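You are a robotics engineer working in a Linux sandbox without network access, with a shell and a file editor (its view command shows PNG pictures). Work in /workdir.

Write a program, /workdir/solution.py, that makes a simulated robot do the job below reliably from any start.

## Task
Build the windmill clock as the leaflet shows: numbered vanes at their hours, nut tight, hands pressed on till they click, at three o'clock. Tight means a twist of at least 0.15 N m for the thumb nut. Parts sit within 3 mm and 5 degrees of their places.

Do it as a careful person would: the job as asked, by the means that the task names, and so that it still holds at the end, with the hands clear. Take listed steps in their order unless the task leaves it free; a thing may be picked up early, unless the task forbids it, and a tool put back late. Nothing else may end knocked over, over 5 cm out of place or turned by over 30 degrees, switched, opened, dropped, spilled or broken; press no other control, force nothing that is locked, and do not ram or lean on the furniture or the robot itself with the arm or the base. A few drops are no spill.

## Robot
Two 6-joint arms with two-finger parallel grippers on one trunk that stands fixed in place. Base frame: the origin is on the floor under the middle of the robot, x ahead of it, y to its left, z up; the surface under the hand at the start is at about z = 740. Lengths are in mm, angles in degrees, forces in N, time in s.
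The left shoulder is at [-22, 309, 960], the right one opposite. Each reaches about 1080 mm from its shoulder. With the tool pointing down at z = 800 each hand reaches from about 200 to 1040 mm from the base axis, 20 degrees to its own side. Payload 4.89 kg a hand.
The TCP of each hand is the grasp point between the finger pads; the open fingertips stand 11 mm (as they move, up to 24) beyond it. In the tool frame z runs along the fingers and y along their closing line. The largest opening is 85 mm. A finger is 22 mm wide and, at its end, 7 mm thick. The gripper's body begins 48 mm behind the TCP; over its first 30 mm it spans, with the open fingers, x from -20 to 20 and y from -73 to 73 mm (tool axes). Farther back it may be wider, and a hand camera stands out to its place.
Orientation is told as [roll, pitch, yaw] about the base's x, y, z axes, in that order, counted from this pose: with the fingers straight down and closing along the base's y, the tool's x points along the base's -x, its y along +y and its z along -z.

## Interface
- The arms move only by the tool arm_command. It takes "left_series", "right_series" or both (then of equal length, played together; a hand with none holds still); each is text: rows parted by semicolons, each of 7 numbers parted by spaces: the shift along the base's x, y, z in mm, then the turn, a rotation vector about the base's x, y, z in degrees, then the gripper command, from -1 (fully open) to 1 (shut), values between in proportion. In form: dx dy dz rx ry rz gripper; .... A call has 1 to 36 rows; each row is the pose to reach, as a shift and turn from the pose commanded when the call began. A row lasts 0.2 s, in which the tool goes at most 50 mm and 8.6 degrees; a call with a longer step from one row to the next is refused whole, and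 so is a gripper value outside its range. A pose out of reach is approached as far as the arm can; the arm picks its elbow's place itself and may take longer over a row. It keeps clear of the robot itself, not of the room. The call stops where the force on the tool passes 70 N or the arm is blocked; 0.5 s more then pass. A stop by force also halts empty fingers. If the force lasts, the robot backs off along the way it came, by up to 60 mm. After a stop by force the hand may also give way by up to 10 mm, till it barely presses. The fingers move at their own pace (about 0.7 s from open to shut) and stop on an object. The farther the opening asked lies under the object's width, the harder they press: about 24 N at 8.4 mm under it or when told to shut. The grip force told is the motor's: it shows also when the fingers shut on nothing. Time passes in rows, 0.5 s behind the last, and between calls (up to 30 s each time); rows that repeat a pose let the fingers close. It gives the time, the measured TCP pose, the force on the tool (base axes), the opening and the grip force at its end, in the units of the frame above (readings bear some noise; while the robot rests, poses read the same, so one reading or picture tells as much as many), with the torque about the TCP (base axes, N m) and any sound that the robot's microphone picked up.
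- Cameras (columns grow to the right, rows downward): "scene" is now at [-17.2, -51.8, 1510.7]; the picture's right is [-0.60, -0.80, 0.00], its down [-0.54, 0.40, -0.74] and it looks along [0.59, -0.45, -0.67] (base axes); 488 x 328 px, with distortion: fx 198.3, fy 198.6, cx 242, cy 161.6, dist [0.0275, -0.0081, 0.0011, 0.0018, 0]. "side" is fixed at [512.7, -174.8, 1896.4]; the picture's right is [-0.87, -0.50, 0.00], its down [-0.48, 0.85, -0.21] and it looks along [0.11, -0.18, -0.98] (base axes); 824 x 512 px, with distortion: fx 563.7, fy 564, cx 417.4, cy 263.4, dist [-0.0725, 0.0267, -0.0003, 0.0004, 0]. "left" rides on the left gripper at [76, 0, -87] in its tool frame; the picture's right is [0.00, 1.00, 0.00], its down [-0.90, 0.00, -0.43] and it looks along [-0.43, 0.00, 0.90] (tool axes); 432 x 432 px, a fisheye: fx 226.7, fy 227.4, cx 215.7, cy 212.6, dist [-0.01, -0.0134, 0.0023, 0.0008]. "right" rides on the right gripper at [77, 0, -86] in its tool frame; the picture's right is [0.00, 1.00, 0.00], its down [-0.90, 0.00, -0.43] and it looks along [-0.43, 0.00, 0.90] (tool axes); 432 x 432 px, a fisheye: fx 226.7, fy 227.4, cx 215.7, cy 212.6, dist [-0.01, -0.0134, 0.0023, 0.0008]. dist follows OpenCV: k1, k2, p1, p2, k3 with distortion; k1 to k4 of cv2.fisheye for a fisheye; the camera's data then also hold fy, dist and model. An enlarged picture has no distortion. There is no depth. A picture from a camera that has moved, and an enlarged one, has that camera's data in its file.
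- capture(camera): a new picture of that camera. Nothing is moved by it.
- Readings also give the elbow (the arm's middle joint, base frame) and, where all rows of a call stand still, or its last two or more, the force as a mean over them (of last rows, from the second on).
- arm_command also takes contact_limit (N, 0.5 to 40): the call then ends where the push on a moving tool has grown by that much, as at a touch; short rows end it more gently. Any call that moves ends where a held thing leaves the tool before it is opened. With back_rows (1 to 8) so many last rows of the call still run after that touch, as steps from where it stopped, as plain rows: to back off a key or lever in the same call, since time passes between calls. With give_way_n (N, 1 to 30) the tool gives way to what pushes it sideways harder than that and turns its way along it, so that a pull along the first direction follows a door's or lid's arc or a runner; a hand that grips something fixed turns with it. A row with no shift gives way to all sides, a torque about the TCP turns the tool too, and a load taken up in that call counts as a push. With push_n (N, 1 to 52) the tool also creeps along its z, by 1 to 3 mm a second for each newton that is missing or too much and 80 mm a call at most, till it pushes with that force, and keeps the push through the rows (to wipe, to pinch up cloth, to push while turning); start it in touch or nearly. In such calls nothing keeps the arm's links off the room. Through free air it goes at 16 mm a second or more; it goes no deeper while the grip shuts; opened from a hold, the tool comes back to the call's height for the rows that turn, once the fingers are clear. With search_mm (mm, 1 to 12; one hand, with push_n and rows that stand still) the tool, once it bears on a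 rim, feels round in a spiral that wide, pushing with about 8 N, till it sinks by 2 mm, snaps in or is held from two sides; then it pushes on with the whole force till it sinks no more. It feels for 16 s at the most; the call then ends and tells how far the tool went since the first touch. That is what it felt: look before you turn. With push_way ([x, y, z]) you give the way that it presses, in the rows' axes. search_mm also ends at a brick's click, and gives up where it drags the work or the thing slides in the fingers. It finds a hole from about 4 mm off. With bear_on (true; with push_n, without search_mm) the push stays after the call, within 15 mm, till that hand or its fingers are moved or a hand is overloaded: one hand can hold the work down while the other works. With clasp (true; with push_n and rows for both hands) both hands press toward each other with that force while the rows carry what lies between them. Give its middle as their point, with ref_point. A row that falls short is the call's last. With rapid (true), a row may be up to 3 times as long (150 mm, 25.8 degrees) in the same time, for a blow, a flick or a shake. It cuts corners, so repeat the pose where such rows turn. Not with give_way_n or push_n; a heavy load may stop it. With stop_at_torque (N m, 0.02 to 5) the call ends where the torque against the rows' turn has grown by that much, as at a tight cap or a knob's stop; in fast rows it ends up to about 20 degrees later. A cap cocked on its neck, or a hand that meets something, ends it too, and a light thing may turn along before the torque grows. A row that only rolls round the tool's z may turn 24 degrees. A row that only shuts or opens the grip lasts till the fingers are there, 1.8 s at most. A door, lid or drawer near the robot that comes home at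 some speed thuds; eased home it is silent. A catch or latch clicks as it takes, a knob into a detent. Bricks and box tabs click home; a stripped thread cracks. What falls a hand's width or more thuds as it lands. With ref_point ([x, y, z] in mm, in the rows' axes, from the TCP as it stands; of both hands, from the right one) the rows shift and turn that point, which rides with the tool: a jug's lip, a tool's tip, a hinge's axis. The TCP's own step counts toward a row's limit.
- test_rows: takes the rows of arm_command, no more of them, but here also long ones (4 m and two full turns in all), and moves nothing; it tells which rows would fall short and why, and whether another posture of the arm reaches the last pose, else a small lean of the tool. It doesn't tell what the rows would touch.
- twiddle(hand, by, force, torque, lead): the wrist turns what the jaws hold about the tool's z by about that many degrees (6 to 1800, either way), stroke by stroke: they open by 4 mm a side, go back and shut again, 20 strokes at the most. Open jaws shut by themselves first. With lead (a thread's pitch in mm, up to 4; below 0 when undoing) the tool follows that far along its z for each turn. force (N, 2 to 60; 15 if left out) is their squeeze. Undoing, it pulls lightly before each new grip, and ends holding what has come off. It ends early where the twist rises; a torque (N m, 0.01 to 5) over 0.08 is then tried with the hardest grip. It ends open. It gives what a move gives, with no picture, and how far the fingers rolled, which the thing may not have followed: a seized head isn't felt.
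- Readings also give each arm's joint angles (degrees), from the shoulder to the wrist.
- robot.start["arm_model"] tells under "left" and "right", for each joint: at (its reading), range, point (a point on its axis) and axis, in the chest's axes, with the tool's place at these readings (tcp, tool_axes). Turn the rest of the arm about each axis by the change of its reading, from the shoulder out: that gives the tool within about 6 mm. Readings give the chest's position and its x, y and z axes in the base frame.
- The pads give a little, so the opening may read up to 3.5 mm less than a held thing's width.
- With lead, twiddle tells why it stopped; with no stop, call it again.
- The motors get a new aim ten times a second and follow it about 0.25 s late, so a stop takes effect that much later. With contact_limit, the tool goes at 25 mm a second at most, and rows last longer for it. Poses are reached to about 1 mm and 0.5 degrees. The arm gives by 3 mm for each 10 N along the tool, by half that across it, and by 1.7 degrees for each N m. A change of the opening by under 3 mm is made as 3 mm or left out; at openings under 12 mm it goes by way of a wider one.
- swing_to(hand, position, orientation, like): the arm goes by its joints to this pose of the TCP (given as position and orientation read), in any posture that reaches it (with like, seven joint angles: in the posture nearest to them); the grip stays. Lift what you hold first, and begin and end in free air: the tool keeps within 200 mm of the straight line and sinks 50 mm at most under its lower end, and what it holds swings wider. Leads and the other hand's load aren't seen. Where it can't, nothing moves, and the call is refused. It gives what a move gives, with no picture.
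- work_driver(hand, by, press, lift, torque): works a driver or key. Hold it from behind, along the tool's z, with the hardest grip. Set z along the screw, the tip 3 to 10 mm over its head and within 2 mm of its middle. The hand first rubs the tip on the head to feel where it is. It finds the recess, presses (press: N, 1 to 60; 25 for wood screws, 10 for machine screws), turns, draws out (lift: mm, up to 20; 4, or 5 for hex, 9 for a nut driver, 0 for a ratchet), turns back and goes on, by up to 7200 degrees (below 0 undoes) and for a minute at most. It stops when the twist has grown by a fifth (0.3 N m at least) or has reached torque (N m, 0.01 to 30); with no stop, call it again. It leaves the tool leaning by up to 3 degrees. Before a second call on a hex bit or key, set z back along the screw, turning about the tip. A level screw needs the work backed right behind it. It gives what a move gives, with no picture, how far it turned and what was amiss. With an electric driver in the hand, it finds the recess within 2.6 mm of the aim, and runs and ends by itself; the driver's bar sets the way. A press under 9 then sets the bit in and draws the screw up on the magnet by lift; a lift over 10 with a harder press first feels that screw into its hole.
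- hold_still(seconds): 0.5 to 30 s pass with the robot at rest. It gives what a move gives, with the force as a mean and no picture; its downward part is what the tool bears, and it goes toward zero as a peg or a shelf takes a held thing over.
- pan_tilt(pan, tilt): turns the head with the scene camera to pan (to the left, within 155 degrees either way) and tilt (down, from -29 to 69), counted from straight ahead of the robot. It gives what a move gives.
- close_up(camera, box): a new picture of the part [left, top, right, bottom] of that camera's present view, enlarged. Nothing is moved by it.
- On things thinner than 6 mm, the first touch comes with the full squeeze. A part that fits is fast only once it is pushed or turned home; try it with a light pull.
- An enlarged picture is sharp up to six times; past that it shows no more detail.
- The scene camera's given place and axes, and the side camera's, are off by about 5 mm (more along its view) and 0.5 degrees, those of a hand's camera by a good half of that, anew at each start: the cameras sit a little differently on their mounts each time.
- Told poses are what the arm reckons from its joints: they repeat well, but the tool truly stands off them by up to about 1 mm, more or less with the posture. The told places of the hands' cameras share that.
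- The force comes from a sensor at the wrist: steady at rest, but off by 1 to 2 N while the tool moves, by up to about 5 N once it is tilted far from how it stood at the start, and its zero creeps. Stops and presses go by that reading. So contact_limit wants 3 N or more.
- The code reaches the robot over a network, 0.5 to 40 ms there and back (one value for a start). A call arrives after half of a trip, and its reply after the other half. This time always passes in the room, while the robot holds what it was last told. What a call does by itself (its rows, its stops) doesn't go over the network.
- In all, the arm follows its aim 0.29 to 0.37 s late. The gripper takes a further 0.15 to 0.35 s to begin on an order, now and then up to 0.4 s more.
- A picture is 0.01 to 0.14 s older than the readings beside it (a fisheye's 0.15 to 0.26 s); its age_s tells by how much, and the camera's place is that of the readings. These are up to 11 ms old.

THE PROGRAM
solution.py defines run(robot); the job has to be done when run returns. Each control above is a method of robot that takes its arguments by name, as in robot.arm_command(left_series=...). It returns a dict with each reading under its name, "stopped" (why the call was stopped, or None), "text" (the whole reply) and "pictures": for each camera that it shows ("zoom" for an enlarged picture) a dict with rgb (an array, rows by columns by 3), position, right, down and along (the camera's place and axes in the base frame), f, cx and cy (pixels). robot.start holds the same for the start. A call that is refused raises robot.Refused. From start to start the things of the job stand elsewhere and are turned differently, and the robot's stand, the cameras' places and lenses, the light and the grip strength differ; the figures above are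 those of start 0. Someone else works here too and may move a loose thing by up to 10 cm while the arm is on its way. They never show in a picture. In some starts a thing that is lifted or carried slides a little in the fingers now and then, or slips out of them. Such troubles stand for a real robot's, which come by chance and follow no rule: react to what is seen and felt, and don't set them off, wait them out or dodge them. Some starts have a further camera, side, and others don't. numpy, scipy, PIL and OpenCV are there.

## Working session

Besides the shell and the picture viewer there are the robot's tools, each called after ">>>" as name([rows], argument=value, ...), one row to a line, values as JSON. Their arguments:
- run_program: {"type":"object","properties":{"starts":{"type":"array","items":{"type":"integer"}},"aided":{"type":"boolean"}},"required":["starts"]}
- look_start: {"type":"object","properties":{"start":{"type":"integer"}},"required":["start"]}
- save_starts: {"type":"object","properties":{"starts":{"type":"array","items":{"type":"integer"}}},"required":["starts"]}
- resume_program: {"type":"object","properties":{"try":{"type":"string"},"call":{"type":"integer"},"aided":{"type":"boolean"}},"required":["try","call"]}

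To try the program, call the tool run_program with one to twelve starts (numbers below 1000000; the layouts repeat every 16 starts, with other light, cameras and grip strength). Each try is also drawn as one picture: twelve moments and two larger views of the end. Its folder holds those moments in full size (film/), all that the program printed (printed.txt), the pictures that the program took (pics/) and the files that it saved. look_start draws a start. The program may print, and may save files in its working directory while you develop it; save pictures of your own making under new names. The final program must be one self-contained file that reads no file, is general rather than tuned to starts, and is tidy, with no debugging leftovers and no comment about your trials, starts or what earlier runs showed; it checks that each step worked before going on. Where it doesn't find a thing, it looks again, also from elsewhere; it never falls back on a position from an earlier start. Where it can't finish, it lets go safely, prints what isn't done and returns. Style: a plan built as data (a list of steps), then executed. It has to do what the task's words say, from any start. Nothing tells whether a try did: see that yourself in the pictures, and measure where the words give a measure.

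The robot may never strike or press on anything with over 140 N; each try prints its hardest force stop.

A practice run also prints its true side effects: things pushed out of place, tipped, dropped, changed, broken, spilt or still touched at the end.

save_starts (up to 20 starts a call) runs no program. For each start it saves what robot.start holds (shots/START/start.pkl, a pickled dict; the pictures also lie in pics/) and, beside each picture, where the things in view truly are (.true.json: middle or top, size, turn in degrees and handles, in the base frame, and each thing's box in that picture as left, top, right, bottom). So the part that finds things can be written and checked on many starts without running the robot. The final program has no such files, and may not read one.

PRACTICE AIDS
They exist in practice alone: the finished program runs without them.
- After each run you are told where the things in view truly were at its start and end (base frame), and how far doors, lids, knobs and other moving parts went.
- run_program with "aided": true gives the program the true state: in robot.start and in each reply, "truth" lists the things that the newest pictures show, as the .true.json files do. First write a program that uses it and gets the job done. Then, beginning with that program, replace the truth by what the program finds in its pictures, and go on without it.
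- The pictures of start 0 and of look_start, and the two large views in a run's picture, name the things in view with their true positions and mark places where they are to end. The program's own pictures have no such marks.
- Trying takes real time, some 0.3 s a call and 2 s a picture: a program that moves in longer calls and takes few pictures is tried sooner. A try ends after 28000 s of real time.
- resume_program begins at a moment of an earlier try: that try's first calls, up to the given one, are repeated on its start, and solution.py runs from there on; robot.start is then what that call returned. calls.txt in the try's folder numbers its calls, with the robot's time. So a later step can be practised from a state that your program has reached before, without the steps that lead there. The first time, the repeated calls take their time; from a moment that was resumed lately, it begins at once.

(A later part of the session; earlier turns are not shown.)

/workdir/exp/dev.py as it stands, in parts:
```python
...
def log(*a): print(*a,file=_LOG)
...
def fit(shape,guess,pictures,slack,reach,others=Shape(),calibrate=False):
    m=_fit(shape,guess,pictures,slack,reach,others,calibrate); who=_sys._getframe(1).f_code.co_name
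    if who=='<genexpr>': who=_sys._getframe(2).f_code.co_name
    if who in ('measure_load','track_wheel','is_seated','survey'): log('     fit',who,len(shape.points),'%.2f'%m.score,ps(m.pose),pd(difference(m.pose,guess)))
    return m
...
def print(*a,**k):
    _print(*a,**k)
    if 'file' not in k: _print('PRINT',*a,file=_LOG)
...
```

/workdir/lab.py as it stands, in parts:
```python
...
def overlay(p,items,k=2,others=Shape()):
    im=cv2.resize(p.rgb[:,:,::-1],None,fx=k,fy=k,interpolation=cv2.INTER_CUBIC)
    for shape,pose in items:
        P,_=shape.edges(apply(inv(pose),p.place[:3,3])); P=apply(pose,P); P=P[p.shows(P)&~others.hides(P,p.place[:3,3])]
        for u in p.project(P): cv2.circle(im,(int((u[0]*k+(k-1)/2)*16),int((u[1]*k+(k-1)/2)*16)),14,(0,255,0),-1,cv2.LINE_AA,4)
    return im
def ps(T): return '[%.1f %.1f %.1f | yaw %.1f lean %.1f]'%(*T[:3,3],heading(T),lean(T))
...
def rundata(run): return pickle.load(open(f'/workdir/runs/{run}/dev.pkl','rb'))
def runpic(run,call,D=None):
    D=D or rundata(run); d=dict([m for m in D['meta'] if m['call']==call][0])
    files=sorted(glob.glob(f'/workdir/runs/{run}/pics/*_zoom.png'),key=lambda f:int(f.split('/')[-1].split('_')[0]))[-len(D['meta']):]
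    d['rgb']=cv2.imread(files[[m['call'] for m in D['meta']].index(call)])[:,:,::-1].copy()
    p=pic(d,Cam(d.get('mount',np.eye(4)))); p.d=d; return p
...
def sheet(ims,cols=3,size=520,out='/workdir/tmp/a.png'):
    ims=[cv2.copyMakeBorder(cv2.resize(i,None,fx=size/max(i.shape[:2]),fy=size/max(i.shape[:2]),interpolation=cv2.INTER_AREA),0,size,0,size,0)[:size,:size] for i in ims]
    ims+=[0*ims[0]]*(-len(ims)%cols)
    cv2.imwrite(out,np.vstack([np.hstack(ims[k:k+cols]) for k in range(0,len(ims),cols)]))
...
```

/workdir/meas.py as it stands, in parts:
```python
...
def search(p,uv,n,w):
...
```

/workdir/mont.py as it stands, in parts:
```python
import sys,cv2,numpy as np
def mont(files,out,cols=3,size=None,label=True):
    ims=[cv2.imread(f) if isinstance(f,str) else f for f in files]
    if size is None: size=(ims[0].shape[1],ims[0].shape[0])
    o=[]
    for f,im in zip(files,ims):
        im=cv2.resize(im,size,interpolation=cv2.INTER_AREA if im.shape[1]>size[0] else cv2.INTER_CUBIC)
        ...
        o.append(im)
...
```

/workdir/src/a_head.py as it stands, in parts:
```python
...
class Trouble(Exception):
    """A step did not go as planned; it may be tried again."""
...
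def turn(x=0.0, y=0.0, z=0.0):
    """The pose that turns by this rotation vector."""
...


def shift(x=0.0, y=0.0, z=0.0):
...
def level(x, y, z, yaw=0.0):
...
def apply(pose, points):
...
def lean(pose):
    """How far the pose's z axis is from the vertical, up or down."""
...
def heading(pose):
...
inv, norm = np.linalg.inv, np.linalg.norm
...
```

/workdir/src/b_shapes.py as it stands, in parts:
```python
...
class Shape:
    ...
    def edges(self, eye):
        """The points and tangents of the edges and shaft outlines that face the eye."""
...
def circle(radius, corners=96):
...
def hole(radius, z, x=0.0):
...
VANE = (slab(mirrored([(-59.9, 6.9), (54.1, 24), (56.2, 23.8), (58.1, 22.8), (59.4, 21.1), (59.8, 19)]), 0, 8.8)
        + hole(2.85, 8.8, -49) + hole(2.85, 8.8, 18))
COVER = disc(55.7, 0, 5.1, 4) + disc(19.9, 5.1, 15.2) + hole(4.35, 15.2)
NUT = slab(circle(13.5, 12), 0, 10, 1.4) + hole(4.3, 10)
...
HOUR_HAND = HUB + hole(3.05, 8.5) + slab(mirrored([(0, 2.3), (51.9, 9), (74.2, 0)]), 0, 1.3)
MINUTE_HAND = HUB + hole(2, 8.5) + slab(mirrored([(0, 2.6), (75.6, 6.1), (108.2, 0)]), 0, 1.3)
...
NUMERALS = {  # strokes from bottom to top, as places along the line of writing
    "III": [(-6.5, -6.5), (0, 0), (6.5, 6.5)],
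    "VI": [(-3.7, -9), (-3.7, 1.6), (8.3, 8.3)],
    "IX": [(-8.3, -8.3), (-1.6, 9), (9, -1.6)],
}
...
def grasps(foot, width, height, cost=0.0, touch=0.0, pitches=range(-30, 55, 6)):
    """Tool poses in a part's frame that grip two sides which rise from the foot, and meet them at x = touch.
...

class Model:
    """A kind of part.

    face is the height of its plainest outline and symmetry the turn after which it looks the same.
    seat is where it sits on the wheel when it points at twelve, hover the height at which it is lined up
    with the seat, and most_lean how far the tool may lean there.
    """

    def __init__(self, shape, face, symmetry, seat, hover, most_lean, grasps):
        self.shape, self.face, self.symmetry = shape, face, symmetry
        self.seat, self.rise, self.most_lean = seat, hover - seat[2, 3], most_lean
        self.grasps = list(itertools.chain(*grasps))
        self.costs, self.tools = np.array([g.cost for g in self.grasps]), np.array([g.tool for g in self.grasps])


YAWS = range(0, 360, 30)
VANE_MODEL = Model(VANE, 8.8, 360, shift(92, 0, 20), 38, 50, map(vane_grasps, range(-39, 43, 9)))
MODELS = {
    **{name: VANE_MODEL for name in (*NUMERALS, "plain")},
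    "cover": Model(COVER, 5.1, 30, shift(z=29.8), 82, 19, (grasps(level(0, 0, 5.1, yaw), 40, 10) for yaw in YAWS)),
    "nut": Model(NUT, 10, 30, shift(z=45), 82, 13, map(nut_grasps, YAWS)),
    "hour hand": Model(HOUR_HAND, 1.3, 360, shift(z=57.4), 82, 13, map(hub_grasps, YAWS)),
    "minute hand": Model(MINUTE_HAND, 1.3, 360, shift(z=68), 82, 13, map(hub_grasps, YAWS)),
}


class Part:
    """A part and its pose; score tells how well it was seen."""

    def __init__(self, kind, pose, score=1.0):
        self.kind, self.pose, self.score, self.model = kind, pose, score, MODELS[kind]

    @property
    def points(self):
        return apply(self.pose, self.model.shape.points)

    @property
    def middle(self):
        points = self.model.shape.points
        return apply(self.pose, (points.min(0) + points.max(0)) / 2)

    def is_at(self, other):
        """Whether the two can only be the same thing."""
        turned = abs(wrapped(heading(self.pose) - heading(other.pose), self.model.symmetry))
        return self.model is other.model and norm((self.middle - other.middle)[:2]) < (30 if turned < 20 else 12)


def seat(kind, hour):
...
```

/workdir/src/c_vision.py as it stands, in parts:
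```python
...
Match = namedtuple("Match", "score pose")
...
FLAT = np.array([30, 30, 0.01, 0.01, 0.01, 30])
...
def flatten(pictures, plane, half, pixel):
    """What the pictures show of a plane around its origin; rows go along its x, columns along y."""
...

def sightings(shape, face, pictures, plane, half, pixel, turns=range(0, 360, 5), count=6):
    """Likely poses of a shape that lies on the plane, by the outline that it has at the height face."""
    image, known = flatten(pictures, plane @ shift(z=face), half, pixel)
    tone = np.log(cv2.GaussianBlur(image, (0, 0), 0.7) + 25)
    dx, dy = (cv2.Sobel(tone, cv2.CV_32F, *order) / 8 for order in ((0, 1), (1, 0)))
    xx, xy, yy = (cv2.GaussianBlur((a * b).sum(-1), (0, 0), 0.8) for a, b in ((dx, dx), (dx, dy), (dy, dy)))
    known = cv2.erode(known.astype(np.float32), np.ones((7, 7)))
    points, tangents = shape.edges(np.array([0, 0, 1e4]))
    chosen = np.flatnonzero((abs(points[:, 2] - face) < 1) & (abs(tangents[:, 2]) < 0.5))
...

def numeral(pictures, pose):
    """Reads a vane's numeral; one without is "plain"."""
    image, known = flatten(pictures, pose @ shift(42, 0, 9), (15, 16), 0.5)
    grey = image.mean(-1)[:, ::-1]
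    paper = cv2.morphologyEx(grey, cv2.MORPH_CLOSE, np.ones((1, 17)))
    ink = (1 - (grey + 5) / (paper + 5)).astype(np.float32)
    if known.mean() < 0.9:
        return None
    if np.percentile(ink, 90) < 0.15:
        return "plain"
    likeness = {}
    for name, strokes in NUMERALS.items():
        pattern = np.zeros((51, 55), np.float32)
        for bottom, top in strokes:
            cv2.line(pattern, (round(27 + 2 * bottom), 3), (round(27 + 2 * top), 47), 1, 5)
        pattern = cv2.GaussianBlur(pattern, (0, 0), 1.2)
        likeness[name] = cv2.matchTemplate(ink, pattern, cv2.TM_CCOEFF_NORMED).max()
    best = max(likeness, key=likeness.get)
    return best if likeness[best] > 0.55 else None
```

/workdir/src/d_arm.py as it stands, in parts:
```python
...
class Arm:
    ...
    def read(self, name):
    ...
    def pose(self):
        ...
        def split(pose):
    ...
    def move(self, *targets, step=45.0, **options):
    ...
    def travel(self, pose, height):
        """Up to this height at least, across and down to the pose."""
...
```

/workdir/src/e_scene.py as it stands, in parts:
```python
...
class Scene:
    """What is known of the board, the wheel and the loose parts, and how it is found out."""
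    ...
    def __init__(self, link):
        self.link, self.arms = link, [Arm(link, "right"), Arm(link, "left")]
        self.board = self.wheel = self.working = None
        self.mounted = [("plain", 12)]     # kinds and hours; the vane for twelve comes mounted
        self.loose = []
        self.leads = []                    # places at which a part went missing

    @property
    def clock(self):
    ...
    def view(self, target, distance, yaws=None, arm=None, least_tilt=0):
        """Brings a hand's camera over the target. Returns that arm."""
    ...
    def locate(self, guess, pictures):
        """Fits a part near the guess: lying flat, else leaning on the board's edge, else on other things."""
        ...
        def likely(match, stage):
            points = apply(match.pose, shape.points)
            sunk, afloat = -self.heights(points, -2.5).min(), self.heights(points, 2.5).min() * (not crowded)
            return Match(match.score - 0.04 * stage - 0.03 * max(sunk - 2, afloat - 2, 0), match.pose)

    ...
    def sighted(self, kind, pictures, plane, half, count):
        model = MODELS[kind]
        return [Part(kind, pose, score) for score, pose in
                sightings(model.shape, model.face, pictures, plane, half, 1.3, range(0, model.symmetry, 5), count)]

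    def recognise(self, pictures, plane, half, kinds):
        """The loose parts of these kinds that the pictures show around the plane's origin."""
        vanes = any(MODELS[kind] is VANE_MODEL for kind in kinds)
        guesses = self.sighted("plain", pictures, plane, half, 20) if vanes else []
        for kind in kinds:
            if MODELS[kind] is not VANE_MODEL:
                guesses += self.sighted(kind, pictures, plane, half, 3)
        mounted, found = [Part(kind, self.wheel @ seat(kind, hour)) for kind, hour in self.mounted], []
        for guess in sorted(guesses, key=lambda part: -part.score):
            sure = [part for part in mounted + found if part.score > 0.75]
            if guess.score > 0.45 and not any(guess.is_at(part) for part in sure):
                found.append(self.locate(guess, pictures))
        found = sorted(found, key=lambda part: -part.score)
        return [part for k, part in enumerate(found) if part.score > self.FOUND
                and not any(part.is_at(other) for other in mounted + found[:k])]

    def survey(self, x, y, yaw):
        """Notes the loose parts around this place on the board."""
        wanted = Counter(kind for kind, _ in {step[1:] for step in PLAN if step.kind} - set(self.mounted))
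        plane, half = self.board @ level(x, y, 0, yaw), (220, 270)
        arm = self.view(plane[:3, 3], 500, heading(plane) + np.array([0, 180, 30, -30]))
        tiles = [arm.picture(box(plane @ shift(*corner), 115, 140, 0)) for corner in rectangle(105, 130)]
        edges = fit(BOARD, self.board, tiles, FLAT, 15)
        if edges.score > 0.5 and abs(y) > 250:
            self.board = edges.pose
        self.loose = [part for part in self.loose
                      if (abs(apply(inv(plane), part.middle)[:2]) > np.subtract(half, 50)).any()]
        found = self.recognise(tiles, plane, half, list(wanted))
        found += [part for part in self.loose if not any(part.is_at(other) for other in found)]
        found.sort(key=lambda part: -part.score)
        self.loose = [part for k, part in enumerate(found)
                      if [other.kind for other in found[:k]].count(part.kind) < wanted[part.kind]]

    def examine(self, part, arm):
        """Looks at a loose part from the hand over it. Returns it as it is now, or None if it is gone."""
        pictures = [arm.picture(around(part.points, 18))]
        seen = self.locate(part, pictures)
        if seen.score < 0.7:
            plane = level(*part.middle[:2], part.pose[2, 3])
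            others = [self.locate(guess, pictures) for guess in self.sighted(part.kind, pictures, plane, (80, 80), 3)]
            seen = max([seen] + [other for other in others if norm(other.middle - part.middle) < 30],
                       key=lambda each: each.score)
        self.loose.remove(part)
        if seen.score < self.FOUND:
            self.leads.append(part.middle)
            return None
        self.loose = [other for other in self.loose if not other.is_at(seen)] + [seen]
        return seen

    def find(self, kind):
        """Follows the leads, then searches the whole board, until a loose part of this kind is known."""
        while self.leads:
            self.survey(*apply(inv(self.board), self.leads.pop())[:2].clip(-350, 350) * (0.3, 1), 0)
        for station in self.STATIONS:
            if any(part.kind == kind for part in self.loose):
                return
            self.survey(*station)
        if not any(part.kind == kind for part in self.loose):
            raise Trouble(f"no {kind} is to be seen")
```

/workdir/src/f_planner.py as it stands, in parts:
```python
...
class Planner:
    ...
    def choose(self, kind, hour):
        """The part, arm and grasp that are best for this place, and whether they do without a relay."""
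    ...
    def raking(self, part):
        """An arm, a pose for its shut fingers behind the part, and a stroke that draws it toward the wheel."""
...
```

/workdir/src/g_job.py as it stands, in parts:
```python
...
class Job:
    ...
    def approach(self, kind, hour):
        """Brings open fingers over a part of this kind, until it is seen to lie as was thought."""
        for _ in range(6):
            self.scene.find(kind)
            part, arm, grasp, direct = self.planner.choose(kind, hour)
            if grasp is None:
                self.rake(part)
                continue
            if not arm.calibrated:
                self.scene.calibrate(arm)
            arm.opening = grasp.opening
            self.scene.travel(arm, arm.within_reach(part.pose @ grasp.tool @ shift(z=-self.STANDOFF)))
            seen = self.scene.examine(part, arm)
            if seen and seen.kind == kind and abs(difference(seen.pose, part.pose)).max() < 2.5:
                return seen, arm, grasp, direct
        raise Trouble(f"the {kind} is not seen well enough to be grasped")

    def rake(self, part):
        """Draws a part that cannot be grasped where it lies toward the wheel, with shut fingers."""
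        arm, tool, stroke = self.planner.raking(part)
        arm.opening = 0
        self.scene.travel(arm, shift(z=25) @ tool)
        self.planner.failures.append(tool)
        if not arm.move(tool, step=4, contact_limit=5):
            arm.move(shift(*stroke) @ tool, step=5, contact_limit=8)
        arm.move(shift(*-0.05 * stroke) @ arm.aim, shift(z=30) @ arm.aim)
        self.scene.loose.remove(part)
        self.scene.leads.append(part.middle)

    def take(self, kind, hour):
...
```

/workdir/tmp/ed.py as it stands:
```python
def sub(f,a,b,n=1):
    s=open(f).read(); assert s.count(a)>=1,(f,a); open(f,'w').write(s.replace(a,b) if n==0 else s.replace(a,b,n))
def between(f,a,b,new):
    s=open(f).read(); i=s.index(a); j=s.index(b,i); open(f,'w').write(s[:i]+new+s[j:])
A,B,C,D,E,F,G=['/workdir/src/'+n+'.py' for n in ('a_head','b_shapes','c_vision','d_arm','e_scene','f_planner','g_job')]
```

```bash
cd /workdir && cat > tmp/h8.py <<'E'
from lab import *
R='031_start2'; D=rundata(R)
ims=[]
for c in (411,423,424,425,426,434,435,436,437):
    p=runpic(R,c,D); ims.append(overlay(p,[(MODELS[k].shape,T) for k,T in runpic(R,434,D).d['loose']+p.d['loose']]+[(MINUTE_HAND,level(1019.6,-30.5,744.9,-107.3))]*0))
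sheet(ims,3,560)
E
python3 < tmp/h8.py
```

```text
(no output)
```

View /workdir/tmp/a.png

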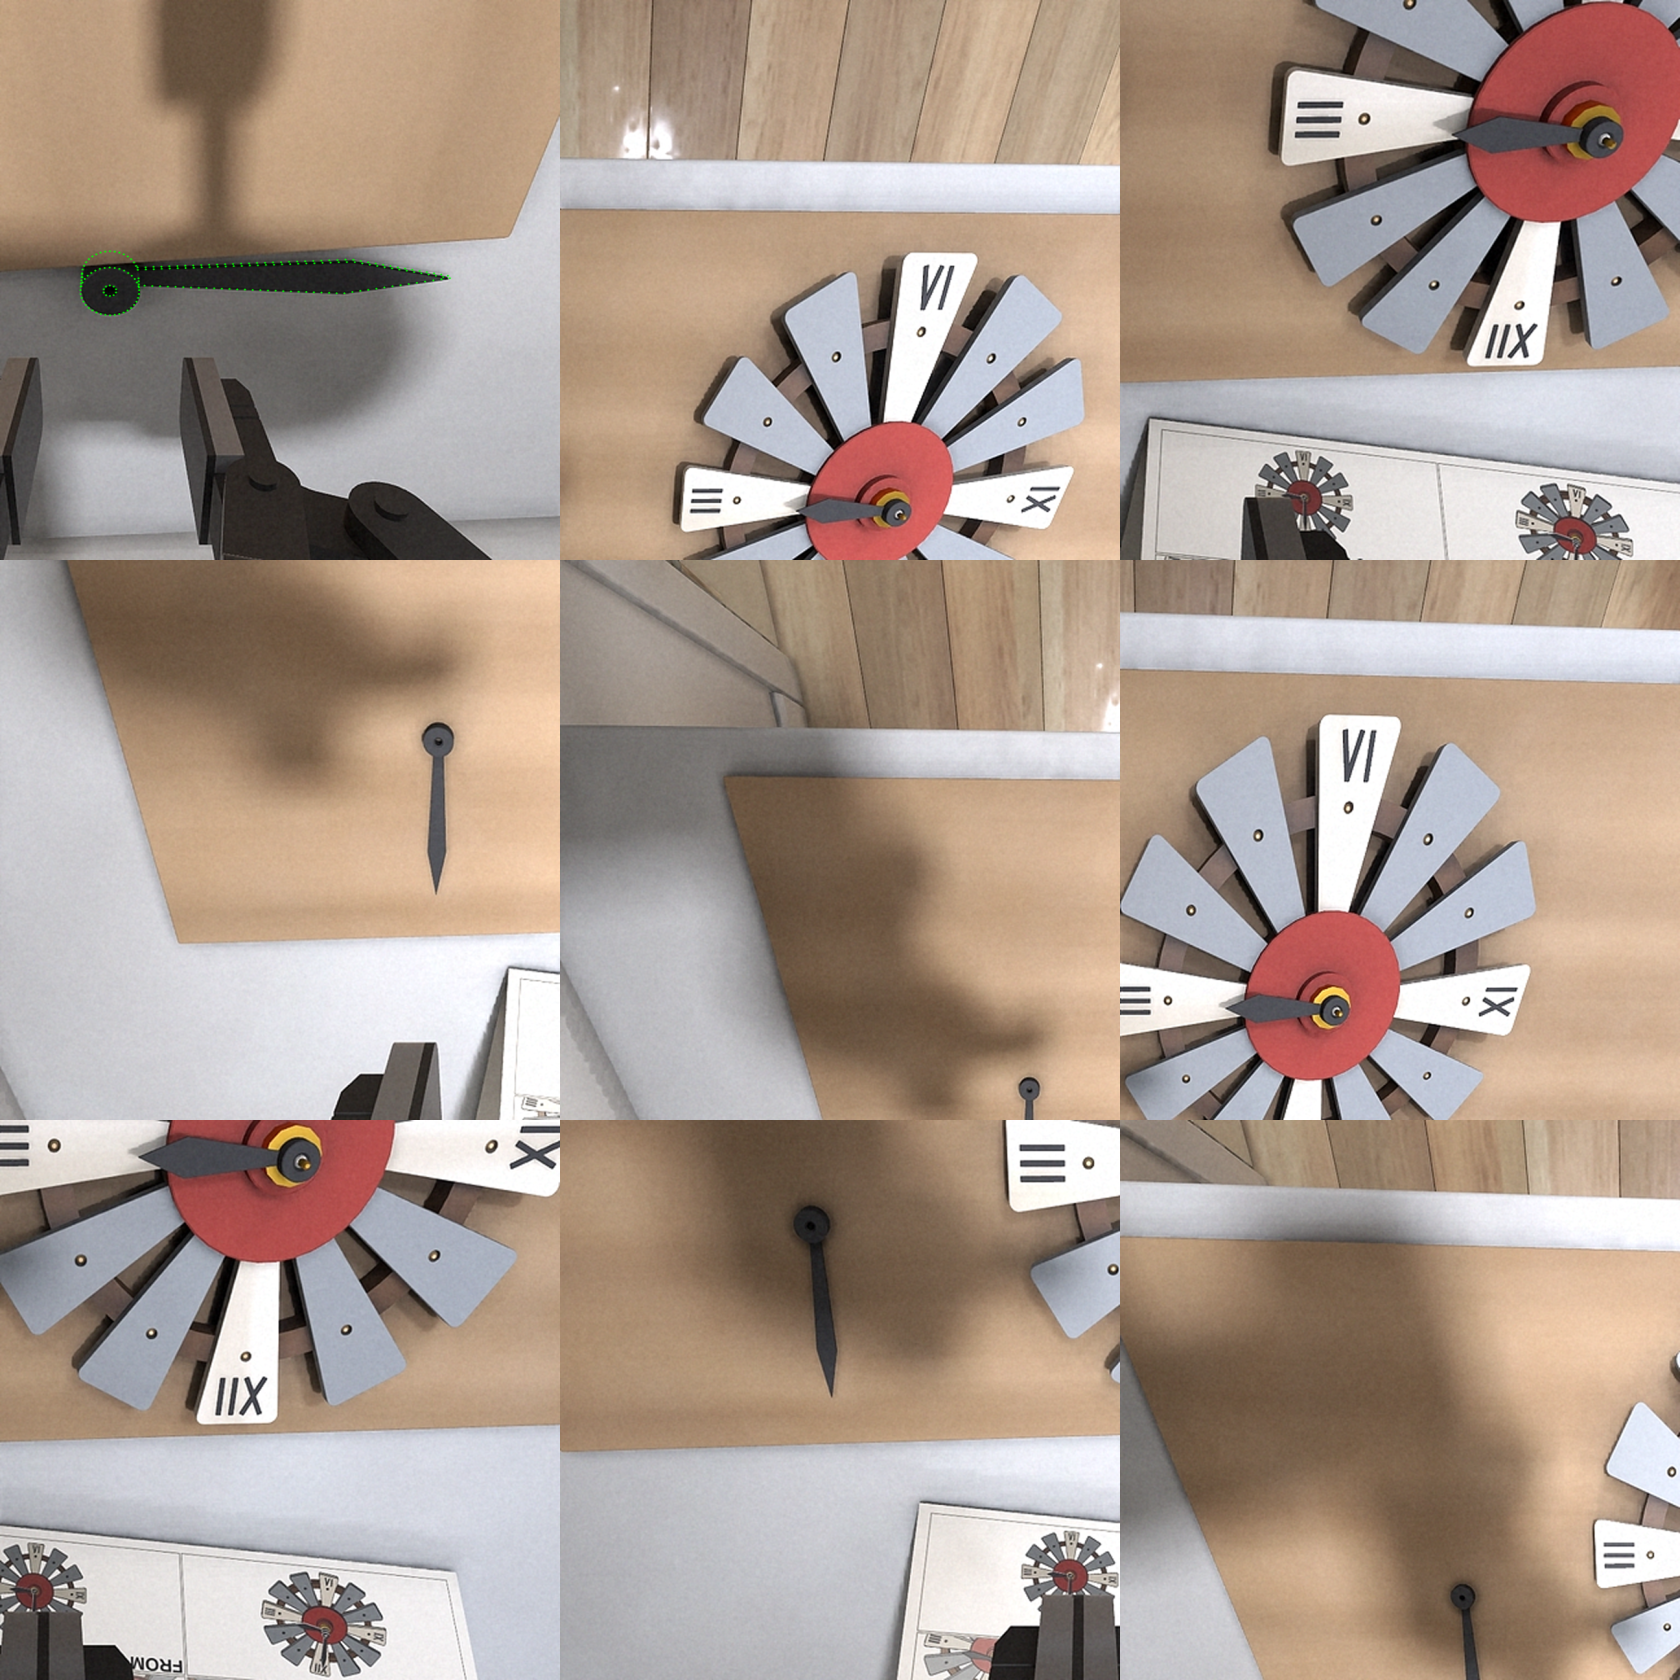

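```bash
cd /workdir && cat >> lab.py <<'E'
class FakeLink:
    def __init__(s,start): s.robot=type('R',(),{'start':start})(); s.reading=start
def scene_at(run,call,D=None):
    D=D or rundata(run); d=[m for m in D['meta'] if m['call']==call][0]
    S=Scene(FakeLink(D['start'])); S.wheel,S.board,S.mounted=d['wheel'],d['board'],list(d['mounted']); S.loose=[Part(k,T) for k,T in d['loose']]
    return S
E
cat > tmp/h9.py <<'E'
from lab import *
R='031_start2'; D=rundata(R)
for c0,x,y in ((423,23,-214),(434,67,-112)):
    S=scene_at(R,c0,D); tiles=[runpic(R,c,D) for c in range(c0,c0+4)]; plane=S.board@level(x,y,0,0)
    for g in S.sighted('minute hand',tiles,plane,(220,270),6):
        p=S.locate(g,tiles); f=fit(MINUTE_HAND,level(*g.pose[:2,3],749.1,heading(g.pose)),tiles,FLAT,4)
        print('%.2f'%g.score,ps(g.pose),'->','%.2f'%p.score,ps(p.pose),'flat %.2f'%f.score)
E
python3 < tmp/h9.py
```

```text
0.92 [1006.7 -79.9 749.1 | yaw -100.1 lean 0.0] -> 0.64 [1009.7 -79.7 744.6 | yaw -106.2 lean 53.1] flat 0.52
0.92 [1018.5 -18.8 749.1 | yaw -100.1 lean 0.0] -> 0.68 [1020.0 -27.9 744.8 | yaw -106.2 lean 50.5] flat 0.47
0.92 [1013.2 -44.8 749.1 | yaw -100.1 lean 0.0] -> 0.67 [1014.1 -46.9 748.4 | yaw -99.7 lean 48.2] flat 0.46
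0.91 [1025.0 16.3 749.1 | yaw -100.1 lean 0.0] -> 0.67 [1026.2 5.0 744.8 | yaw -107.2 lean 50.2] flat 0.47
0.90 [934.2 -237.6 749.1 | yaw 174.9 lean 0.0] -> 0.36 [932.0 -237.2 749.1 | yaw 175.5 lean 0.0] flat 0.36
0.88 [665.5 -58.6 749.1 | yaw 39.9 lean 0.0] -> 0.29 [666.2 -60.0 749.1 | yaw 40.6 lean 0.0] flat 0.29
0.92 [1041.7 13.0 749.1 | yaw -100.1 lean 0.0] -> 0.67 [1043.1 10.5 744.7 | yaw -106.1 lean 52.5] flat 0.52
0.91 [1048.2 53.3 749.1 | yaw -100.1 lean 0.0] -> 0.67 [1049.5 48.3 744.9 | yaw -104.7 lean 51.7] flat 0.48
0.91 [1054.8 89.6 749.1 | yaw -100.1 lean 0.0] -> 0.66 [1055.8 84.6 744.9 | yaw -105.4 lean 50.3] flat 0.49
0.91 [1062.6 135.1 749.1 | yaw -100.1 lean 0.0] -> 0.65 [1063.4 128.8 745.0 | yaw -106.5 lean 49.0] flat 0.48
0.91 [1045.6 33.8 749.1 | yaw -100.1 lean 0.0] -> 0.68 [1046.3 29.7 745.0 | yaw -103.8 lean 52.9] flat 0.49
0.91 [1026.0 -79.3 749.1 | yaw -100.1 lean 0.0] -> 0.55 [1027.7 -79.4 743.8 | yaw -101.8 lean 56.1] flat 0.45
```

```bash
cd /workdir && python3 - <<'E'
exec(open('/workdir/tmp/ed.py').read())
between(C,'def sightings(','def numeral(','''def sightings(shape, face, pictures, plane, half, pixel, turns=range(0, 360, 5), count=6, dark=()):
    """Likely poses of a shape that lies on the plane, by the outline that it has at the height face.

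    At the points dark, if any, the shape is darker than what lies around it.
    """
    image, known = flatten(pictures, plane @ shift(z=face), half, pixel)
    tone = np.log(cv2.GaussianBlur(image, (0, 0), 0.7) + 25)
    dx, dy = (cv2.Sobel(tone, cv2.CV_32F, *order) / 8 for order in ((0, 1), (1, 0)))
    xx, xy, yy = (cv2.GaussianBlur((a * b).sum(-1), (0, 0), 0.8) for a, b in ((dx, dx), (dx, dy), (dy, dy)))
    known = cv2.erode(known.astype(np.float32), np.ones((7, 7)))
    points, tangents = shape.edges(np.array([0, 0, 1e4]))
    chosen = np.flatnonzero((abs(points[:, 2] - face) < 1) & (abs(tangents[:, 2]) < 0.5))
    chosen = chosen[::1 + len(chosen) // 70]
    points, ways = points[chosen], np.degrees(np.arctan2(tangents[chosen, 1], tangents[chosen, 0]))
    middle = points.mean(0) * (1, 1, 0)
    margin = int(norm(points - middle, axis=1).max() / pixel) + 2
    fields = []
    for angle in np.radians(np.arange(0, 180, 15)):
        c, s = np.cos(angle), np.sin(angle)
        across = s * s * xx - 2 * s * c * xy + c * c * yy
        field = (4 * across - 3 * (xx + yy)).clip(0) / (across + 0.025 ** 2) * known
        field = cv2.dilate(field.astype(np.float32), np.ones((3, 3)))
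        fields.append(np.pad(cv2.GaussianBlur(field, (0, 0), 0.8), margin))
    darkness = cv2.morphologyEx(tone.max(-1), cv2.MORPH_BLACKHAT, np.ones((int(26 / pixel) | 1,) * 2))
    darkness = np.pad((darkness / 0.35).clip(0, 1), margin)

    def mean_under(layers, spots, yaw):
        steps = np.rint(apply(turn(z=yaw), spots - middle) / pixel).astype(int) + margin
        return sum(layer[row:row + len(known), column:column + known.shape[1]]
                   for layer, (row, column, _) in zip(layers, steps)) / len(steps)

    scores = np.array([mean_under([fields[round(way / 15) % 12] for way in ways + yaw], points, yaw)
                       * (mean_under(itertools.repeat(darkness), dark, yaw) if len(dark) else 1) for yaw in turns])
    best, found = scores.max(0), []
    while len(found) < count and best.max() > 0.3:
        row, column = np.unravel_index(best.argmax(), best.shape)
        yaw = turns[scores[:, row, column].argmax()]
        pose = plane @ level(row * pixel - half[0], column * pixel - half[1], 0, yaw) @ shift(*-middle)
        found.append(Match(best.max(), pose))
        cv2.circle(best, (int(column), int(row)), int(20 / pixel), 0, -1)
    return found


''')
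between(B,'class Model:','class Part:','''class Model:
    """A kind of part.

    face is the height of its plainest outline and symmetry the turn after which it looks the same.
    seat is where it sits on the wheel when it points at twelve, hover the height at which it is lined up
    with the seat, and most_lean how far the tool may lean there. dark are points at which it is black.
    """

    def __init__(self, shape, face, symmetry, seat, hover, most_lean, grasps, dark=()):
        self.shape, self.face, self.symmetry, self.dark = shape, face, symmetry, dark
        self.seat, self.rise, self.most_lean = seat, hover - seat[2, 3], most_lean
        self.grasps = list(itertools.chain(*grasps))
        self.costs, self.tools = np.array([g.cost for g in self.grasps]), np.array([g.tool for g in self.grasps])


def hand_model(shape, height):
    length = shape.points[:, 0].max()
    dark = np.vstack([hole(5.5, 0).points[::3], np.linspace((12, 0, 0), (0.85 * length, 0, 0), 12)])
    return Model(shape, 0.7, 360, shift(z=height), 82, 13, map(hub_grasps, YAWS), dark)


YAWS = range(0, 360, 30)
VANE_MODEL = Model(VANE, 8.8, 360, shift(92, 0, 20), 38, 50, map(vane_grasps, range(-39, 43, 9)))
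MODELS = {
    **{name: VANE_MODEL for name in (*NUMERALS, "plain")},
    "cover": Model(COVER, 5.1, 30, shift(z=29.8), 82, 19, (grasps(level(0, 0, 5.1, yaw), 40, 10) for yaw in YAWS)),
    "nut": Model(NUT, 10, 30, shift(z=45), 82, 13, map(nut_grasps, YAWS)),
    "hour hand": hand_model(HOUR_HAND, 57.4),
    "minute hand": hand_model(MINUTE_HAND, 68),
}


''')
sub(E,'''        return [Part(kind, pose, score) for score, pose in
                sightings(model.shape, model.face, pictures, plane, half, 1.3, range(0, model.symmetry, 5), count)]''',
'''        turns = range(0, model.symmetry, 5)
        return [Part(kind, pose, score) for score, pose in
                sightings(model.shape, model.face, pictures, plane, half, 1.3, turns, count, model.dark)]''')
sub(E,"guesses += self.sighted(kind, pictures, plane, half, 3)\n        mounted","guesses += self.sighted(kind, pictures, plane, half, 5)\n        mounted")
sub(E,'''            return Match(match.score - 0.04 * stage - 0.03 * max(sunk - 2, afloat - 2, 0), match.pose)''',
'''            doubt = 0.04 * stage + 0.03 * max(sunk - 2, afloat - 2, 0) + 0.004 * max(lean(match.pose) - 20, 0)
            return Match(match.score - doubt, match.pose)''')
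E
cat > tmp/h9.py <<'E'
from lab import *
def show(R,c0,x,y,kinds,yaw=0,n=5):
    D=rundata(R); S=scene_at(R,c0,D); tiles=[runpic(R,c,D) for c in range(c0,c0+4)]; plane=S.board@level(x,y,0,yaw)
    for kind in kinds:
        print(R,c0,kind)
        for g in S.sighted(kind,tiles,plane,(220,270),n):
            p=S.locate(g,tiles); print('   %.2f'%g.score,ps(g.pose),'->','%.2f'%p.score,ps(p.pose))
show('031_start2',423,23,-214,['minute hand']); show('031_start2',434,67,-112,['minute hand'])
for R in ('018_start0','018_start2','018_start6','018_start9'):
    c=[m['call'] for m in rundata(R)['meta'] if m['tag'].startswith('survey')][0]
    show(R,c,0,-330,['hour hand','minute hand','nut','cover'],n=3)
E
time python3 < tmp/h9.py
```

```text
031_start2 423 minute hand
   0.90 [818.2 -228.3 749.1 | yaw -5.1 lean 0.0] -> 0.87 [819.3 -228.3 749.1 | yaw -4.5 lean 0.0]
   0.75 [801.4 4.2 749.1 | yaw -65.1 lean 0.0] -> 0.38 [791.9 -6.6 786.0 | yaw -68.0 lean 21.7]
   0.73 [670.6 -54.7 749.1 | yaw 39.9 lean 0.0] -> 0.29 [671.5 -58.0 758.7 | yaw 38.4 lean 18.3]
   0.72 [845.1 -104.1 749.1 | yaw 109.9 lean 0.0] -> 0.45 [842.3 -102.1 760.0 | yaw 115.3 lean 17.2]
   0.71 [643.4 18.2 749.1 | yaw 9.9 lean 0.0] -> 0.39 [642.7 15.6 749.1 | yaw 10.1 lean 0.0]
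031_start2 434 minute hand
   0.85 [818.0 -227.7 749.1 | yaw -5.1 lean 0.0] -> 0.85 [819.0 -228.0 749.1 | yaw -4.4 lean 0.0]
   0.72 [798.6 -5.6 749.1 | yaw -65.1 lean 0.0] -> 0.25 [794.9 -4.2 749.1 | yaw -63.9 lean 0.0]
   0.70 [745.5 -0.6 749.1 | yaw -145.1 lean 0.0] -> 0.30 [739.8 -2.1 749.1 | yaw -144.8 lean 0.0]
   0.66 [835.7 -3.2 749.1 | yaw -35.1 lean 0.0] -> 0.35 [838.6 -3.9 749.1 | yaw -37.7 lean 0.0]
   0.65 [801.5 29.8 749.1 | yaw -85.1 lean 0.0] -> 0.30 [804.6 38.2 749.1 | yaw -87.2 lean 0.0]
018_start0 25 hour hand
   0.90 [416.8 -722.6 749.8 | yaw -45.2 lean 0.0] -> 0.76 [416.6 -722.6 749.8 | yaw -45.1 lean 0.0]
   0.84 [400.3 -794.4 749.8 | yaw 179.8 lean 0.0] -> 0.50 [399.8 -793.1 749.8 | yaw -173.5 lean 0.0]
   0.66 [367.2 -796.2 749.8 | yaw 179.8 lean 0.0] -> 0.37 [373.6 -793.5 755.3 | yaw 176.6 lean 37.0]
018_start0 25 minute hand
   0.89 [399.7 -796.3 749.8 | yaw 179.8 lean 0.0] -> 0.85 [399.8 -793.2 749.8 | yaw -177.8 lean 0.0]
   0.64 [398.6 -521.2 749.8 | yaw -55.2 lean 0.0] -> 0.38 [396.7 -524.4 758.9 | yaw -54.1 lean 63.9]
   0.58 [463.6 -615.5 749.8 | yaw 124.8 lean 0.0] -> 0.24 [462.4 -615.8 757.8 | yaw 125.3 lean 60.5]
018_start0 25 nut
   0.89 [310.3 -713.3 749.8 | yaw -45.2 lean 0.0] -> 0.81 [310.2 -714.2 749.8 | yaw -47.3 lean 0.0]
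   0.71 [402.0 -794.4 749.8 | yaw -45.2 lean 0.0] -> 0.29 [405.1 -796.0 751.5 | yaw -33.3 lean 10.2]
   0.71 [416.0 -721.8 749.8 | yaw -40.2 lean 0.0] -> 0.24 [420.6 -722.4 749.8 | yaw -52.0 lean 0.0]
018_start0 25 cover
   0.89 [562.8 -714.6 749.8 | yaw -40.2 lean 0.0] -> 0.72 [561.5 -714.5 749.8 | yaw -40.2 lean 0.0]
   0.39 [311.8 -714.8 749.8 | yaw -45.2 lean 0.0] -> 0.15 [311.0 -713.6 749.8 | yaw -45.2 lean 0.0]
   0.37 [366.5 -572.5 749.8 | yaw -45.2 lean 0.0] -> 0.17 [365.1 -571.6 749.8 | yaw -45.2 lean 0.0]
018_start2 25 hour hand
   0.87 [805.2 -315.7 749.8 | yaw 0.1 lean 0.0] -> 0.80 [805.3 -315.9 749.8 | yaw 0.2 lean 0.0]
   0.82 [841.7 -422.2 749.8 | yaw 0.1 lean 0.0] -> 0.55 [844.4 -425.2 740.8 | yaw 0.2 lean 0.0]
   0.74 [861.3 -423.3 749.8 | yaw -4.9 lean 0.0] -> 0.35 [863.5 -423.2 746.9 | yaw -4.9 lean 25.7]
018_start2 25 minute hand
   0.81 [841.6 -421.9 749.8 | yaw -4.9 lean 0.0] -> 0.79 [844.4 -424.8 740.8 | yaw -4.7 lean 0.0]
   0.65 [648.0 -186.7 749.8 | yaw -9.9 lean 0.0] -> 0.32 [650.2 -185.6 749.8 | yaw -8.7 lean 0.0]
   0.60 [760.8 -207.0 749.8 | yaw 170.1 lean 0.0] -> 0.23 [751.8 -213.6 809.3 | yaw 162.7 lean 32.9]
018_start2 25 nut
   0.88 [698.9 -412.0 749.8 | yaw 0.1 lean 0.0] -> 0.84 [699.3 -411.7 749.8 | yaw -3.8 lean 0.0]
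   0.64 [841.9 -422.2 749.8 | yaw 0.1 lean 0.0] -> 0.24 [841.3 -421.1 757.6 | yaw -3.5 lean 30.8]
   0.64 [804.1 -315.7 749.8 | yaw 5.1 lean 0.0] -> 0.26 [804.3 -315.5 749.8 | yaw 12.3 lean 0.0]
018_start2 25 cover
   0.92 [845.1 -214.2 749.8 | yaw 5.1 lean 0.0] -> 0.79 [844.5 -214.8 749.8 | yaw 5.1 lean 0.0]
   0.38 [661.8 -247.0 749.8 | yaw 0.1 lean 0.0] -> 0.18 [660.9 -247.8 749.8 | yaw 0.1 lean 0.0]
   0.36 [691.7 -246.9 749.8 | yaw 0.1 lean 0.0] -> 0.12 [692.0 -245.2 749.8 | yaw 0.1 lean 0.0]
018_start6 25 hour hand
   0.91 [855.0 -365.2 749.7 | yaw -0.2 lean 0.0] -> 0.79 [855.2 -365.5 749.7 | yaw 0.1 lean 0.0]
   0.86 [850.7 -471.8 749.7 | yaw -0.2 lean 0.0] -> 0.52 [850.3 -472.7 749.7 | yaw -0.1 lean 0.0]
   0.74 [938.2 -470.9 749.7 | yaw 179.8 lean 0.0] -> 0.36 [934.2 -466.3 752.9 | yaw -174.7 lean 28.8]
018_start6 25 minute hand
   0.86 [851.8 -474.6 749.7 | yaw 4.8 lean 0.0] -> 0.70 [850.2 -472.6 753.0 | yaw 3.4 lean 10.8]
   0.73 [653.3 -200.1 749.7 | yaw -10.2 lean 0.0] -> 0.50 [656.8 -203.0 747.4 | yaw -13.3 lean 54.3]
   0.66 [871.2 -469.2 749.7 | yaw -0.2 lean 0.0] -> 0.45 [856.0 -472.7 753.3 | yaw 3.4 lean 10.4]
018_start6 25 nut
   0.91 [769.1 -445.5 749.7 | yaw 14.8 lean 0.0] -> 0.90 [769.0 -446.0 749.7 | yaw 13.2 lean 0.0]
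   0.65 [855.2 -366.5 749.7 | yaw 4.8 lean 0.0] -> 0.27 [857.1 -369.6 753.0 | yaw 1.8 lean 12.9]
   0.55 [849.6 -471.8 749.7 | yaw 19.8 lean 0.0] -> 0.16 [848.9 -468.5 755.2 | yaw 21.9 lean 16.0]
018_start6 25 cover
   0.84 [921.5 -265.4 749.7 | yaw 4.8 lean 0.0] -> 0.70 [920.5 -265.8 749.7 | yaw 4.8 lean 0.0]
   0.37 [770.0 -444.2 749.7 | yaw -0.2 lean 0.0] -> 0.16 [768.9 -444.3 749.7 | yaw -0.2 lean 0.0]
   0.33 [867.7 -408.4 749.7 | yaw 24.8 lean 0.0] -> 0.13 [867.2 -410.2 749.7 | yaw 24.8 lean 0.0]
018_start9 25 hour hand
   0.90 [886.0 -325.8 749.5 | yaw 20.4 lean 0.0] -> 0.86 [885.8 -325.7 749.5 | yaw 21.6 lean 0.0]
   0.90 [863.2 -417.5 749.5 | yaw -104.6 lean 0.0] -> 0.52 [861.7 -416.4 749.5 | yaw -101.9 lean 0.0]
   0.72 [842.3 -497.8 749.5 | yaw 75.4 lean 0.0] -> 0.30 [843.1 -502.3 740.5 | yaw 72.0 lean 0.0]
018_start9 25 minute hand
   0.87 [864.7 -417.7 749.5 | yaw -104.6 lean 0.0] -> 0.70 [864.8 -418.2 740.5 | yaw -102.5 lean 0.0]
   0.64 [697.6 -185.9 749.5 | yaw -9.6 lean 0.0] -> 0.43 [700.2 -189.9 757.9 | yaw -8.2 lean 61.9]
   0.62 [750.3 -38.8 749.5 | yaw -29.6 lean 0.0] -> 0.26 [744.9 -43.4 749.5 | yaw -24.6 lean 0.0]
018_start9 25 nut
   0.83 [795.0 -379.4 749.5 | yaw 0.4 lean 0.0] -> 0.82 [795.5 -379.7 749.5 | yaw -2.4 lean 0.0]
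   0.71 [884.3 -325.5 749.5 | yaw 5.4 lean 0.0] -> 0.21 [879.3 -325.4 752.5 | yaw -3.6 lean 20.1]
   0.67 [860.2 -415.4 749.5 | yaw 20.4 lean 0.0] -> 0.22 [860.1 -409.7 752.1 | yaw 18.3 lean 23.9]
018_start9 25 cover
   0.86 [953.2 -204.1 749.5 | yaw 5.4 lean 0.0] -> 0.82 [950.7 -205.8 749.5 | yaw 5.4 lean 0.0]
   0.38 [713.0 -246.1 749.5 | yaw 0.4 lean 0.0] -> 0.17 [711.2 -246.5 749.5 | yaw 0.4 lean 0.0]
   0.36 [742.9 -245.9 749.5 | yaw 0.4 lean 0.0] -> 0.14 [743.7 -243.6 749.5 | yaw 0.4 lean 0.0]
real	0m30.609s
user	0m33.823s
sys	0m0.632s
```

```bash
cd /workdir && python3 - <<'E'
exec(open('/workdir/tmp/ed.py').read())
sub(B,'''        return self.model is other.model and norm((self.middle - other.middle)[:2]) < (30 if turned < 20 else 12)''',
'''        if self.model is not other.model:
            return norm((self.pose - other.pose)[:3, 3]) < 6
        return norm((self.middle - other.middle)[:2]) < (30 if turned < 20 else 12)''')
sub(E,'''        self.leads = []                    # places at which a part went missing
''','''        self.leads = []                    # places at which a part went missing
        self.ghosts = []                   # parts that were not there on a closer look
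''')
sub(E,'''                found.append(self.locate(guess, pictures))
''','''                found.append(self.locate(guess, pictures))
                found[-1].score -= 0.1 * sum(found[-1].is_at(ghost) for ghost in self.ghosts)
''')
sub(E,'''        self.loose = [part for part in self.loose
                      if (abs(apply(inv(plane), part.middle)[:2]) > np.subtract(half, 50)).any()]
        found = self.recognise(tiles, plane, half, list(wanted))
        found += [part for part in self.loose if not any(part.is_at(other) for other in found)]
''','''        found = self.recognise(tiles, plane, half, list(wanted))
        found += [part for part in self.loose if not any(part.is_at(other) for other in found)
                  and (abs(apply(inv(plane), part.middle)[:2]) > np.subtract(half, 50)).any()]
''')
sub(E,'''        self.loose.remove(part)
        if seen.score < self.FOUND:
            self.leads.append(part.middle)
            return None
        self.loose = [other for other in self.loose if not other.is_at(seen)] + [seen]
        return seen
''','''        if seen.score < self.FOUND:
            self.ghosts.append(part)
            self.lose(part)
            return None
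        self.loose = [other for other in self.loose if other is not part and not other.is_at(seen)] + [seen]
        return seen

    def lose(self, part):
        self.loose.remove(part)
        self.leads.append(part.middle)
''')
sub(E,'''        if not any(part.kind == kind for part in self.loose):
            raise Trouble(f"no {kind} is to be seen")''','''        if not any(part.kind == kind for part in self.loose):
            self.ghosts.clear()
            raise Trouble(f"no {kind} is to be seen")''')
sub(G,'''            if grasp is None:
                self.rake(part)
                continue
''','''            if grasp is None:
                part = self.scene.examine(part, self.scene.view(part.middle, 280))
                if part and self.planner.choose(kind, hour)[2] is None:
                    self.rake(part)
                continue
''')
sub(G,'''        arm, tool, stroke = self.planner.raking(part)
        arm.opening = 0
        self.scene.travel(arm, shift(z=25) @ tool)
''','''        try:
            arm, tool, stroke = self.planner.raking(part)
        finally:
            self.scene.lose(part)
        arm.opening = 0
        self.scene.travel(arm, shift(z=25) @ tool)
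''')
sub(G,'''        arm.move(shift(*-0.05 * stroke) @ arm.aim, shift(z=30) @ arm.aim)
        self.scene.loose.remove(part)
        self.scene.leads.append(part.middle)
''','''        arm.move(shift(*-0.05 * stroke) @ arm.aim, shift(z=30) @ arm.aim)
''')
E
cat tmp/p1.py
```

```text
from lab import *
L=pickle.load(open('tmp/layouts.pkl','rb'))
RP,RW=Arm.pose,Arm.width
def plan(n,parts,wheel,board,only=None):
    J=Job(FakeRobot(n)); S=J.scene; S.wheel,S.board=wheel,board; S.loose=[Part(k,p) for k,p in parts]
    out=[]; t0=time.time()
    for step,kind,hour in [s for s in PLAN if s.kind and s.action!='tighten_nut']:
        if step=='set_vane' and hour==3:
            sh=lambda arm: arm.SPARE_REACH+2-arm.posture(S.wheel@shift(z=110)@DOWN).spare
            arm=S.arms[0]
            if sh(arm)>0:
                out.append('draw %.0f %s'%(sh(arm),ps(inv(S.wheel)@J.planner.rim_grasp(arm)))); S.wheel=shift(*(sh(arm)+2)*unit((arm.base-S.wheel[:3,3])*(1,1,0)))@S.wheel
        part,arm,g,direct=J.planner.choose(kind,hour)
        if g is None:
            try: a,t,s=J.planner.raking(part); out.append(f'{kind}{hour}:RAKE {a.side} {ps(t)} {s.round()}')
            except Trouble as e: out.append(f'{kind}{hour}:NONE')
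            S.loose.remove(part); continue
        S.working=arm; S.loose.remove(part)
        s=f'{kind[:3]}{hour}:{arm.side[0]} x{(g.tool@shift(z=fingertip(g.width)))[0,3]:.0f} p{lean(g.tool):.0f} c{g.cost:.0f}'
        if not direct:
            Arm.pose=property(lambda s:s._p); Arm.width=property(lambda s:s._w)
            arm._p=part.pose@g.tool; arm._w=g.width
            t1=time.time()
            try:
                spot=J.planner.free_spot(Load(arm,kind,hour,inv(g.tool)))
                S.loose.append(Part(kind,spot)); part,arm,g,direct=J.planner.choose(kind,hour); S.loose.remove(part)
                s+=f' RELAY{ps(inv(board)@spot)} {time.time()-t1:.1f}s {arm.side[0]} p{lean(g.tool):.0f} {direct}'
            except Trouble as e: s+=' RELAY '+str(e)
            Arm.pose,Arm.width=RP,RW
        S.mounted.append((kind,hour)); out.append(s)
    print(n,ps(wheel),'%.1fs'%(time.time()-t0),' | '.join(out))
for n in L: plan(n,*L[n])
```

```bash
cd /workdir && time python3 < tmp/p1.py 2>&1 | python3 -c "
import sys,re
for l in sys.stdin:
    parts=l.strip().split(' | ')
    head=' '.join(parts[:2])[:70]
    s=l.strip()
    items=re.split(r' \| (?=[a-zA-Z]+[0-9]+:|draw)',s)
    print(items[0][:110]); print('     ','\n      '.join(i for i in items[1:] if 'RELAY' in i or 'RAKE' in i or 'NONE' in i or re.search(r'p(3[0-9]|4[0-9]|5[0-9])',i)))
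"
```

```text
1 [834.6 -14.3 748.7 | yaw 0.4 lean 0.0] 11.5s III3:l x-21 p6 c11
      pla11:l x24 p6 c4 RELAY[60.0 400.0 0.0 | yaw 180.0 lean 0.0] 3.8s l p0 False
      nut12:r x0 p30 c9 RELAY[-60.0 -420.0 0.0 | yaw 60.0 lean 0.0] 7.3s r p0 True
10 [650.2 -459.6 749.9 | yaw -45.7 lean 0.0] 17.7s III3:r x15 p0 c0
      pla11:r x-39 p12 c17 RELAY[-19.9 400.0 0.0 | yaw 0.0 lean 0.0] 4.0s r p0 True
      nut12:r x0 p30 c9 RELAY[-100.0 -420.0 0.0 | yaw 30.0 lean 0.0] 13.3s r p0 True
2 [785.2 35.2 749.4 | yaw 0.1 lean 0.0] 4.0s III3:l x15 p0 c0
      pla11:l x-12 p22 c53 RELAY[100.0 380.0 0.0 | yaw -120.0 lean 0.0] 3.6s l p0 True
5 [834.3 34.2 749.4 | yaw -0.0 lean 0.0] 0.5s III3:l x15 p6 c2
      pla1:r x15 p36 c19
6 [835.3 -14.5 749.9 | yaw -0.2 lean 0.0] 0.4s III3:l x-12 p6 c38
      plain11:RAKE left [1017.3 471.7 767.4 | yaw 45.0 lean 42.0] [-49. -49.   0.]
7 [835.9 -15.0 748.7 | yaw -0.1 lean 0.0] 3.6s III3:l x-12 p6 c38
      pla11:l x15 p18 c5 RELAY[-100.1 400.0 0.0 | yaw 180.0 lean 0.0] 3.2s l p36 True
9 [834.6 35.1 749.6 | yaw 0.1 lean 0.0] 4.1s III3:l x15 p6 c2
      pla1:r x15 p36 c19
      pla11:l x15 p6 c2 RELAY[-100.0 400.0 0.0 | yaw 180.0 lean 0.0] 3.5s l p6 True
0 [651.0 -460.8 749.8 | yaw -45.4 lean 0.0] 3.9s III3:r x15 p0 c0
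      pla11:r x-12 p40 c69 RELAY[20.0 380.0 0.0 | yaw 30.0 lean 0.0] 3.5s r p0 True
13 [884.6 35.1 749.6 | yaw 0.1 lean 0.0] 3.0s draw 38 [-96.1 -52.9 30.0 | yaw 118.8 lean 0.0]
      pla1:r x15 p36 c19
      pla11:l x15 p12 c4 RELAY[-100.0 400.0 0.0 | yaw -0.0 lean 0.0] 2.6s l p0 False
14 [884.6 -14.9 749.6 | yaw 0.1 lean 0.0] 6.0s draw 15 [-98.5 -48.3 30.0 | yaw 116.1 lean 0.0]
      III3:l x15 p0 c0 RELAY[-100.0 140.0 0.0 | yaw 180.0 lean 0.0] 0.3s r p0 True
      pla1:r x15 p36 c19
      pla10:l x6 p0 c2 RELAY[-60.0 220.0 0.0 | yaw 60.0 lean 0.0] 2.6s r p36 True
      pla11:l x15 p12 c4 RELAY[-120.0 280.0 0.0 | yaw 60.0 lean 0.0] 2.6s l p36 True
real	0m55.624s
user	0m46.634s
sys	0m9.056s
```

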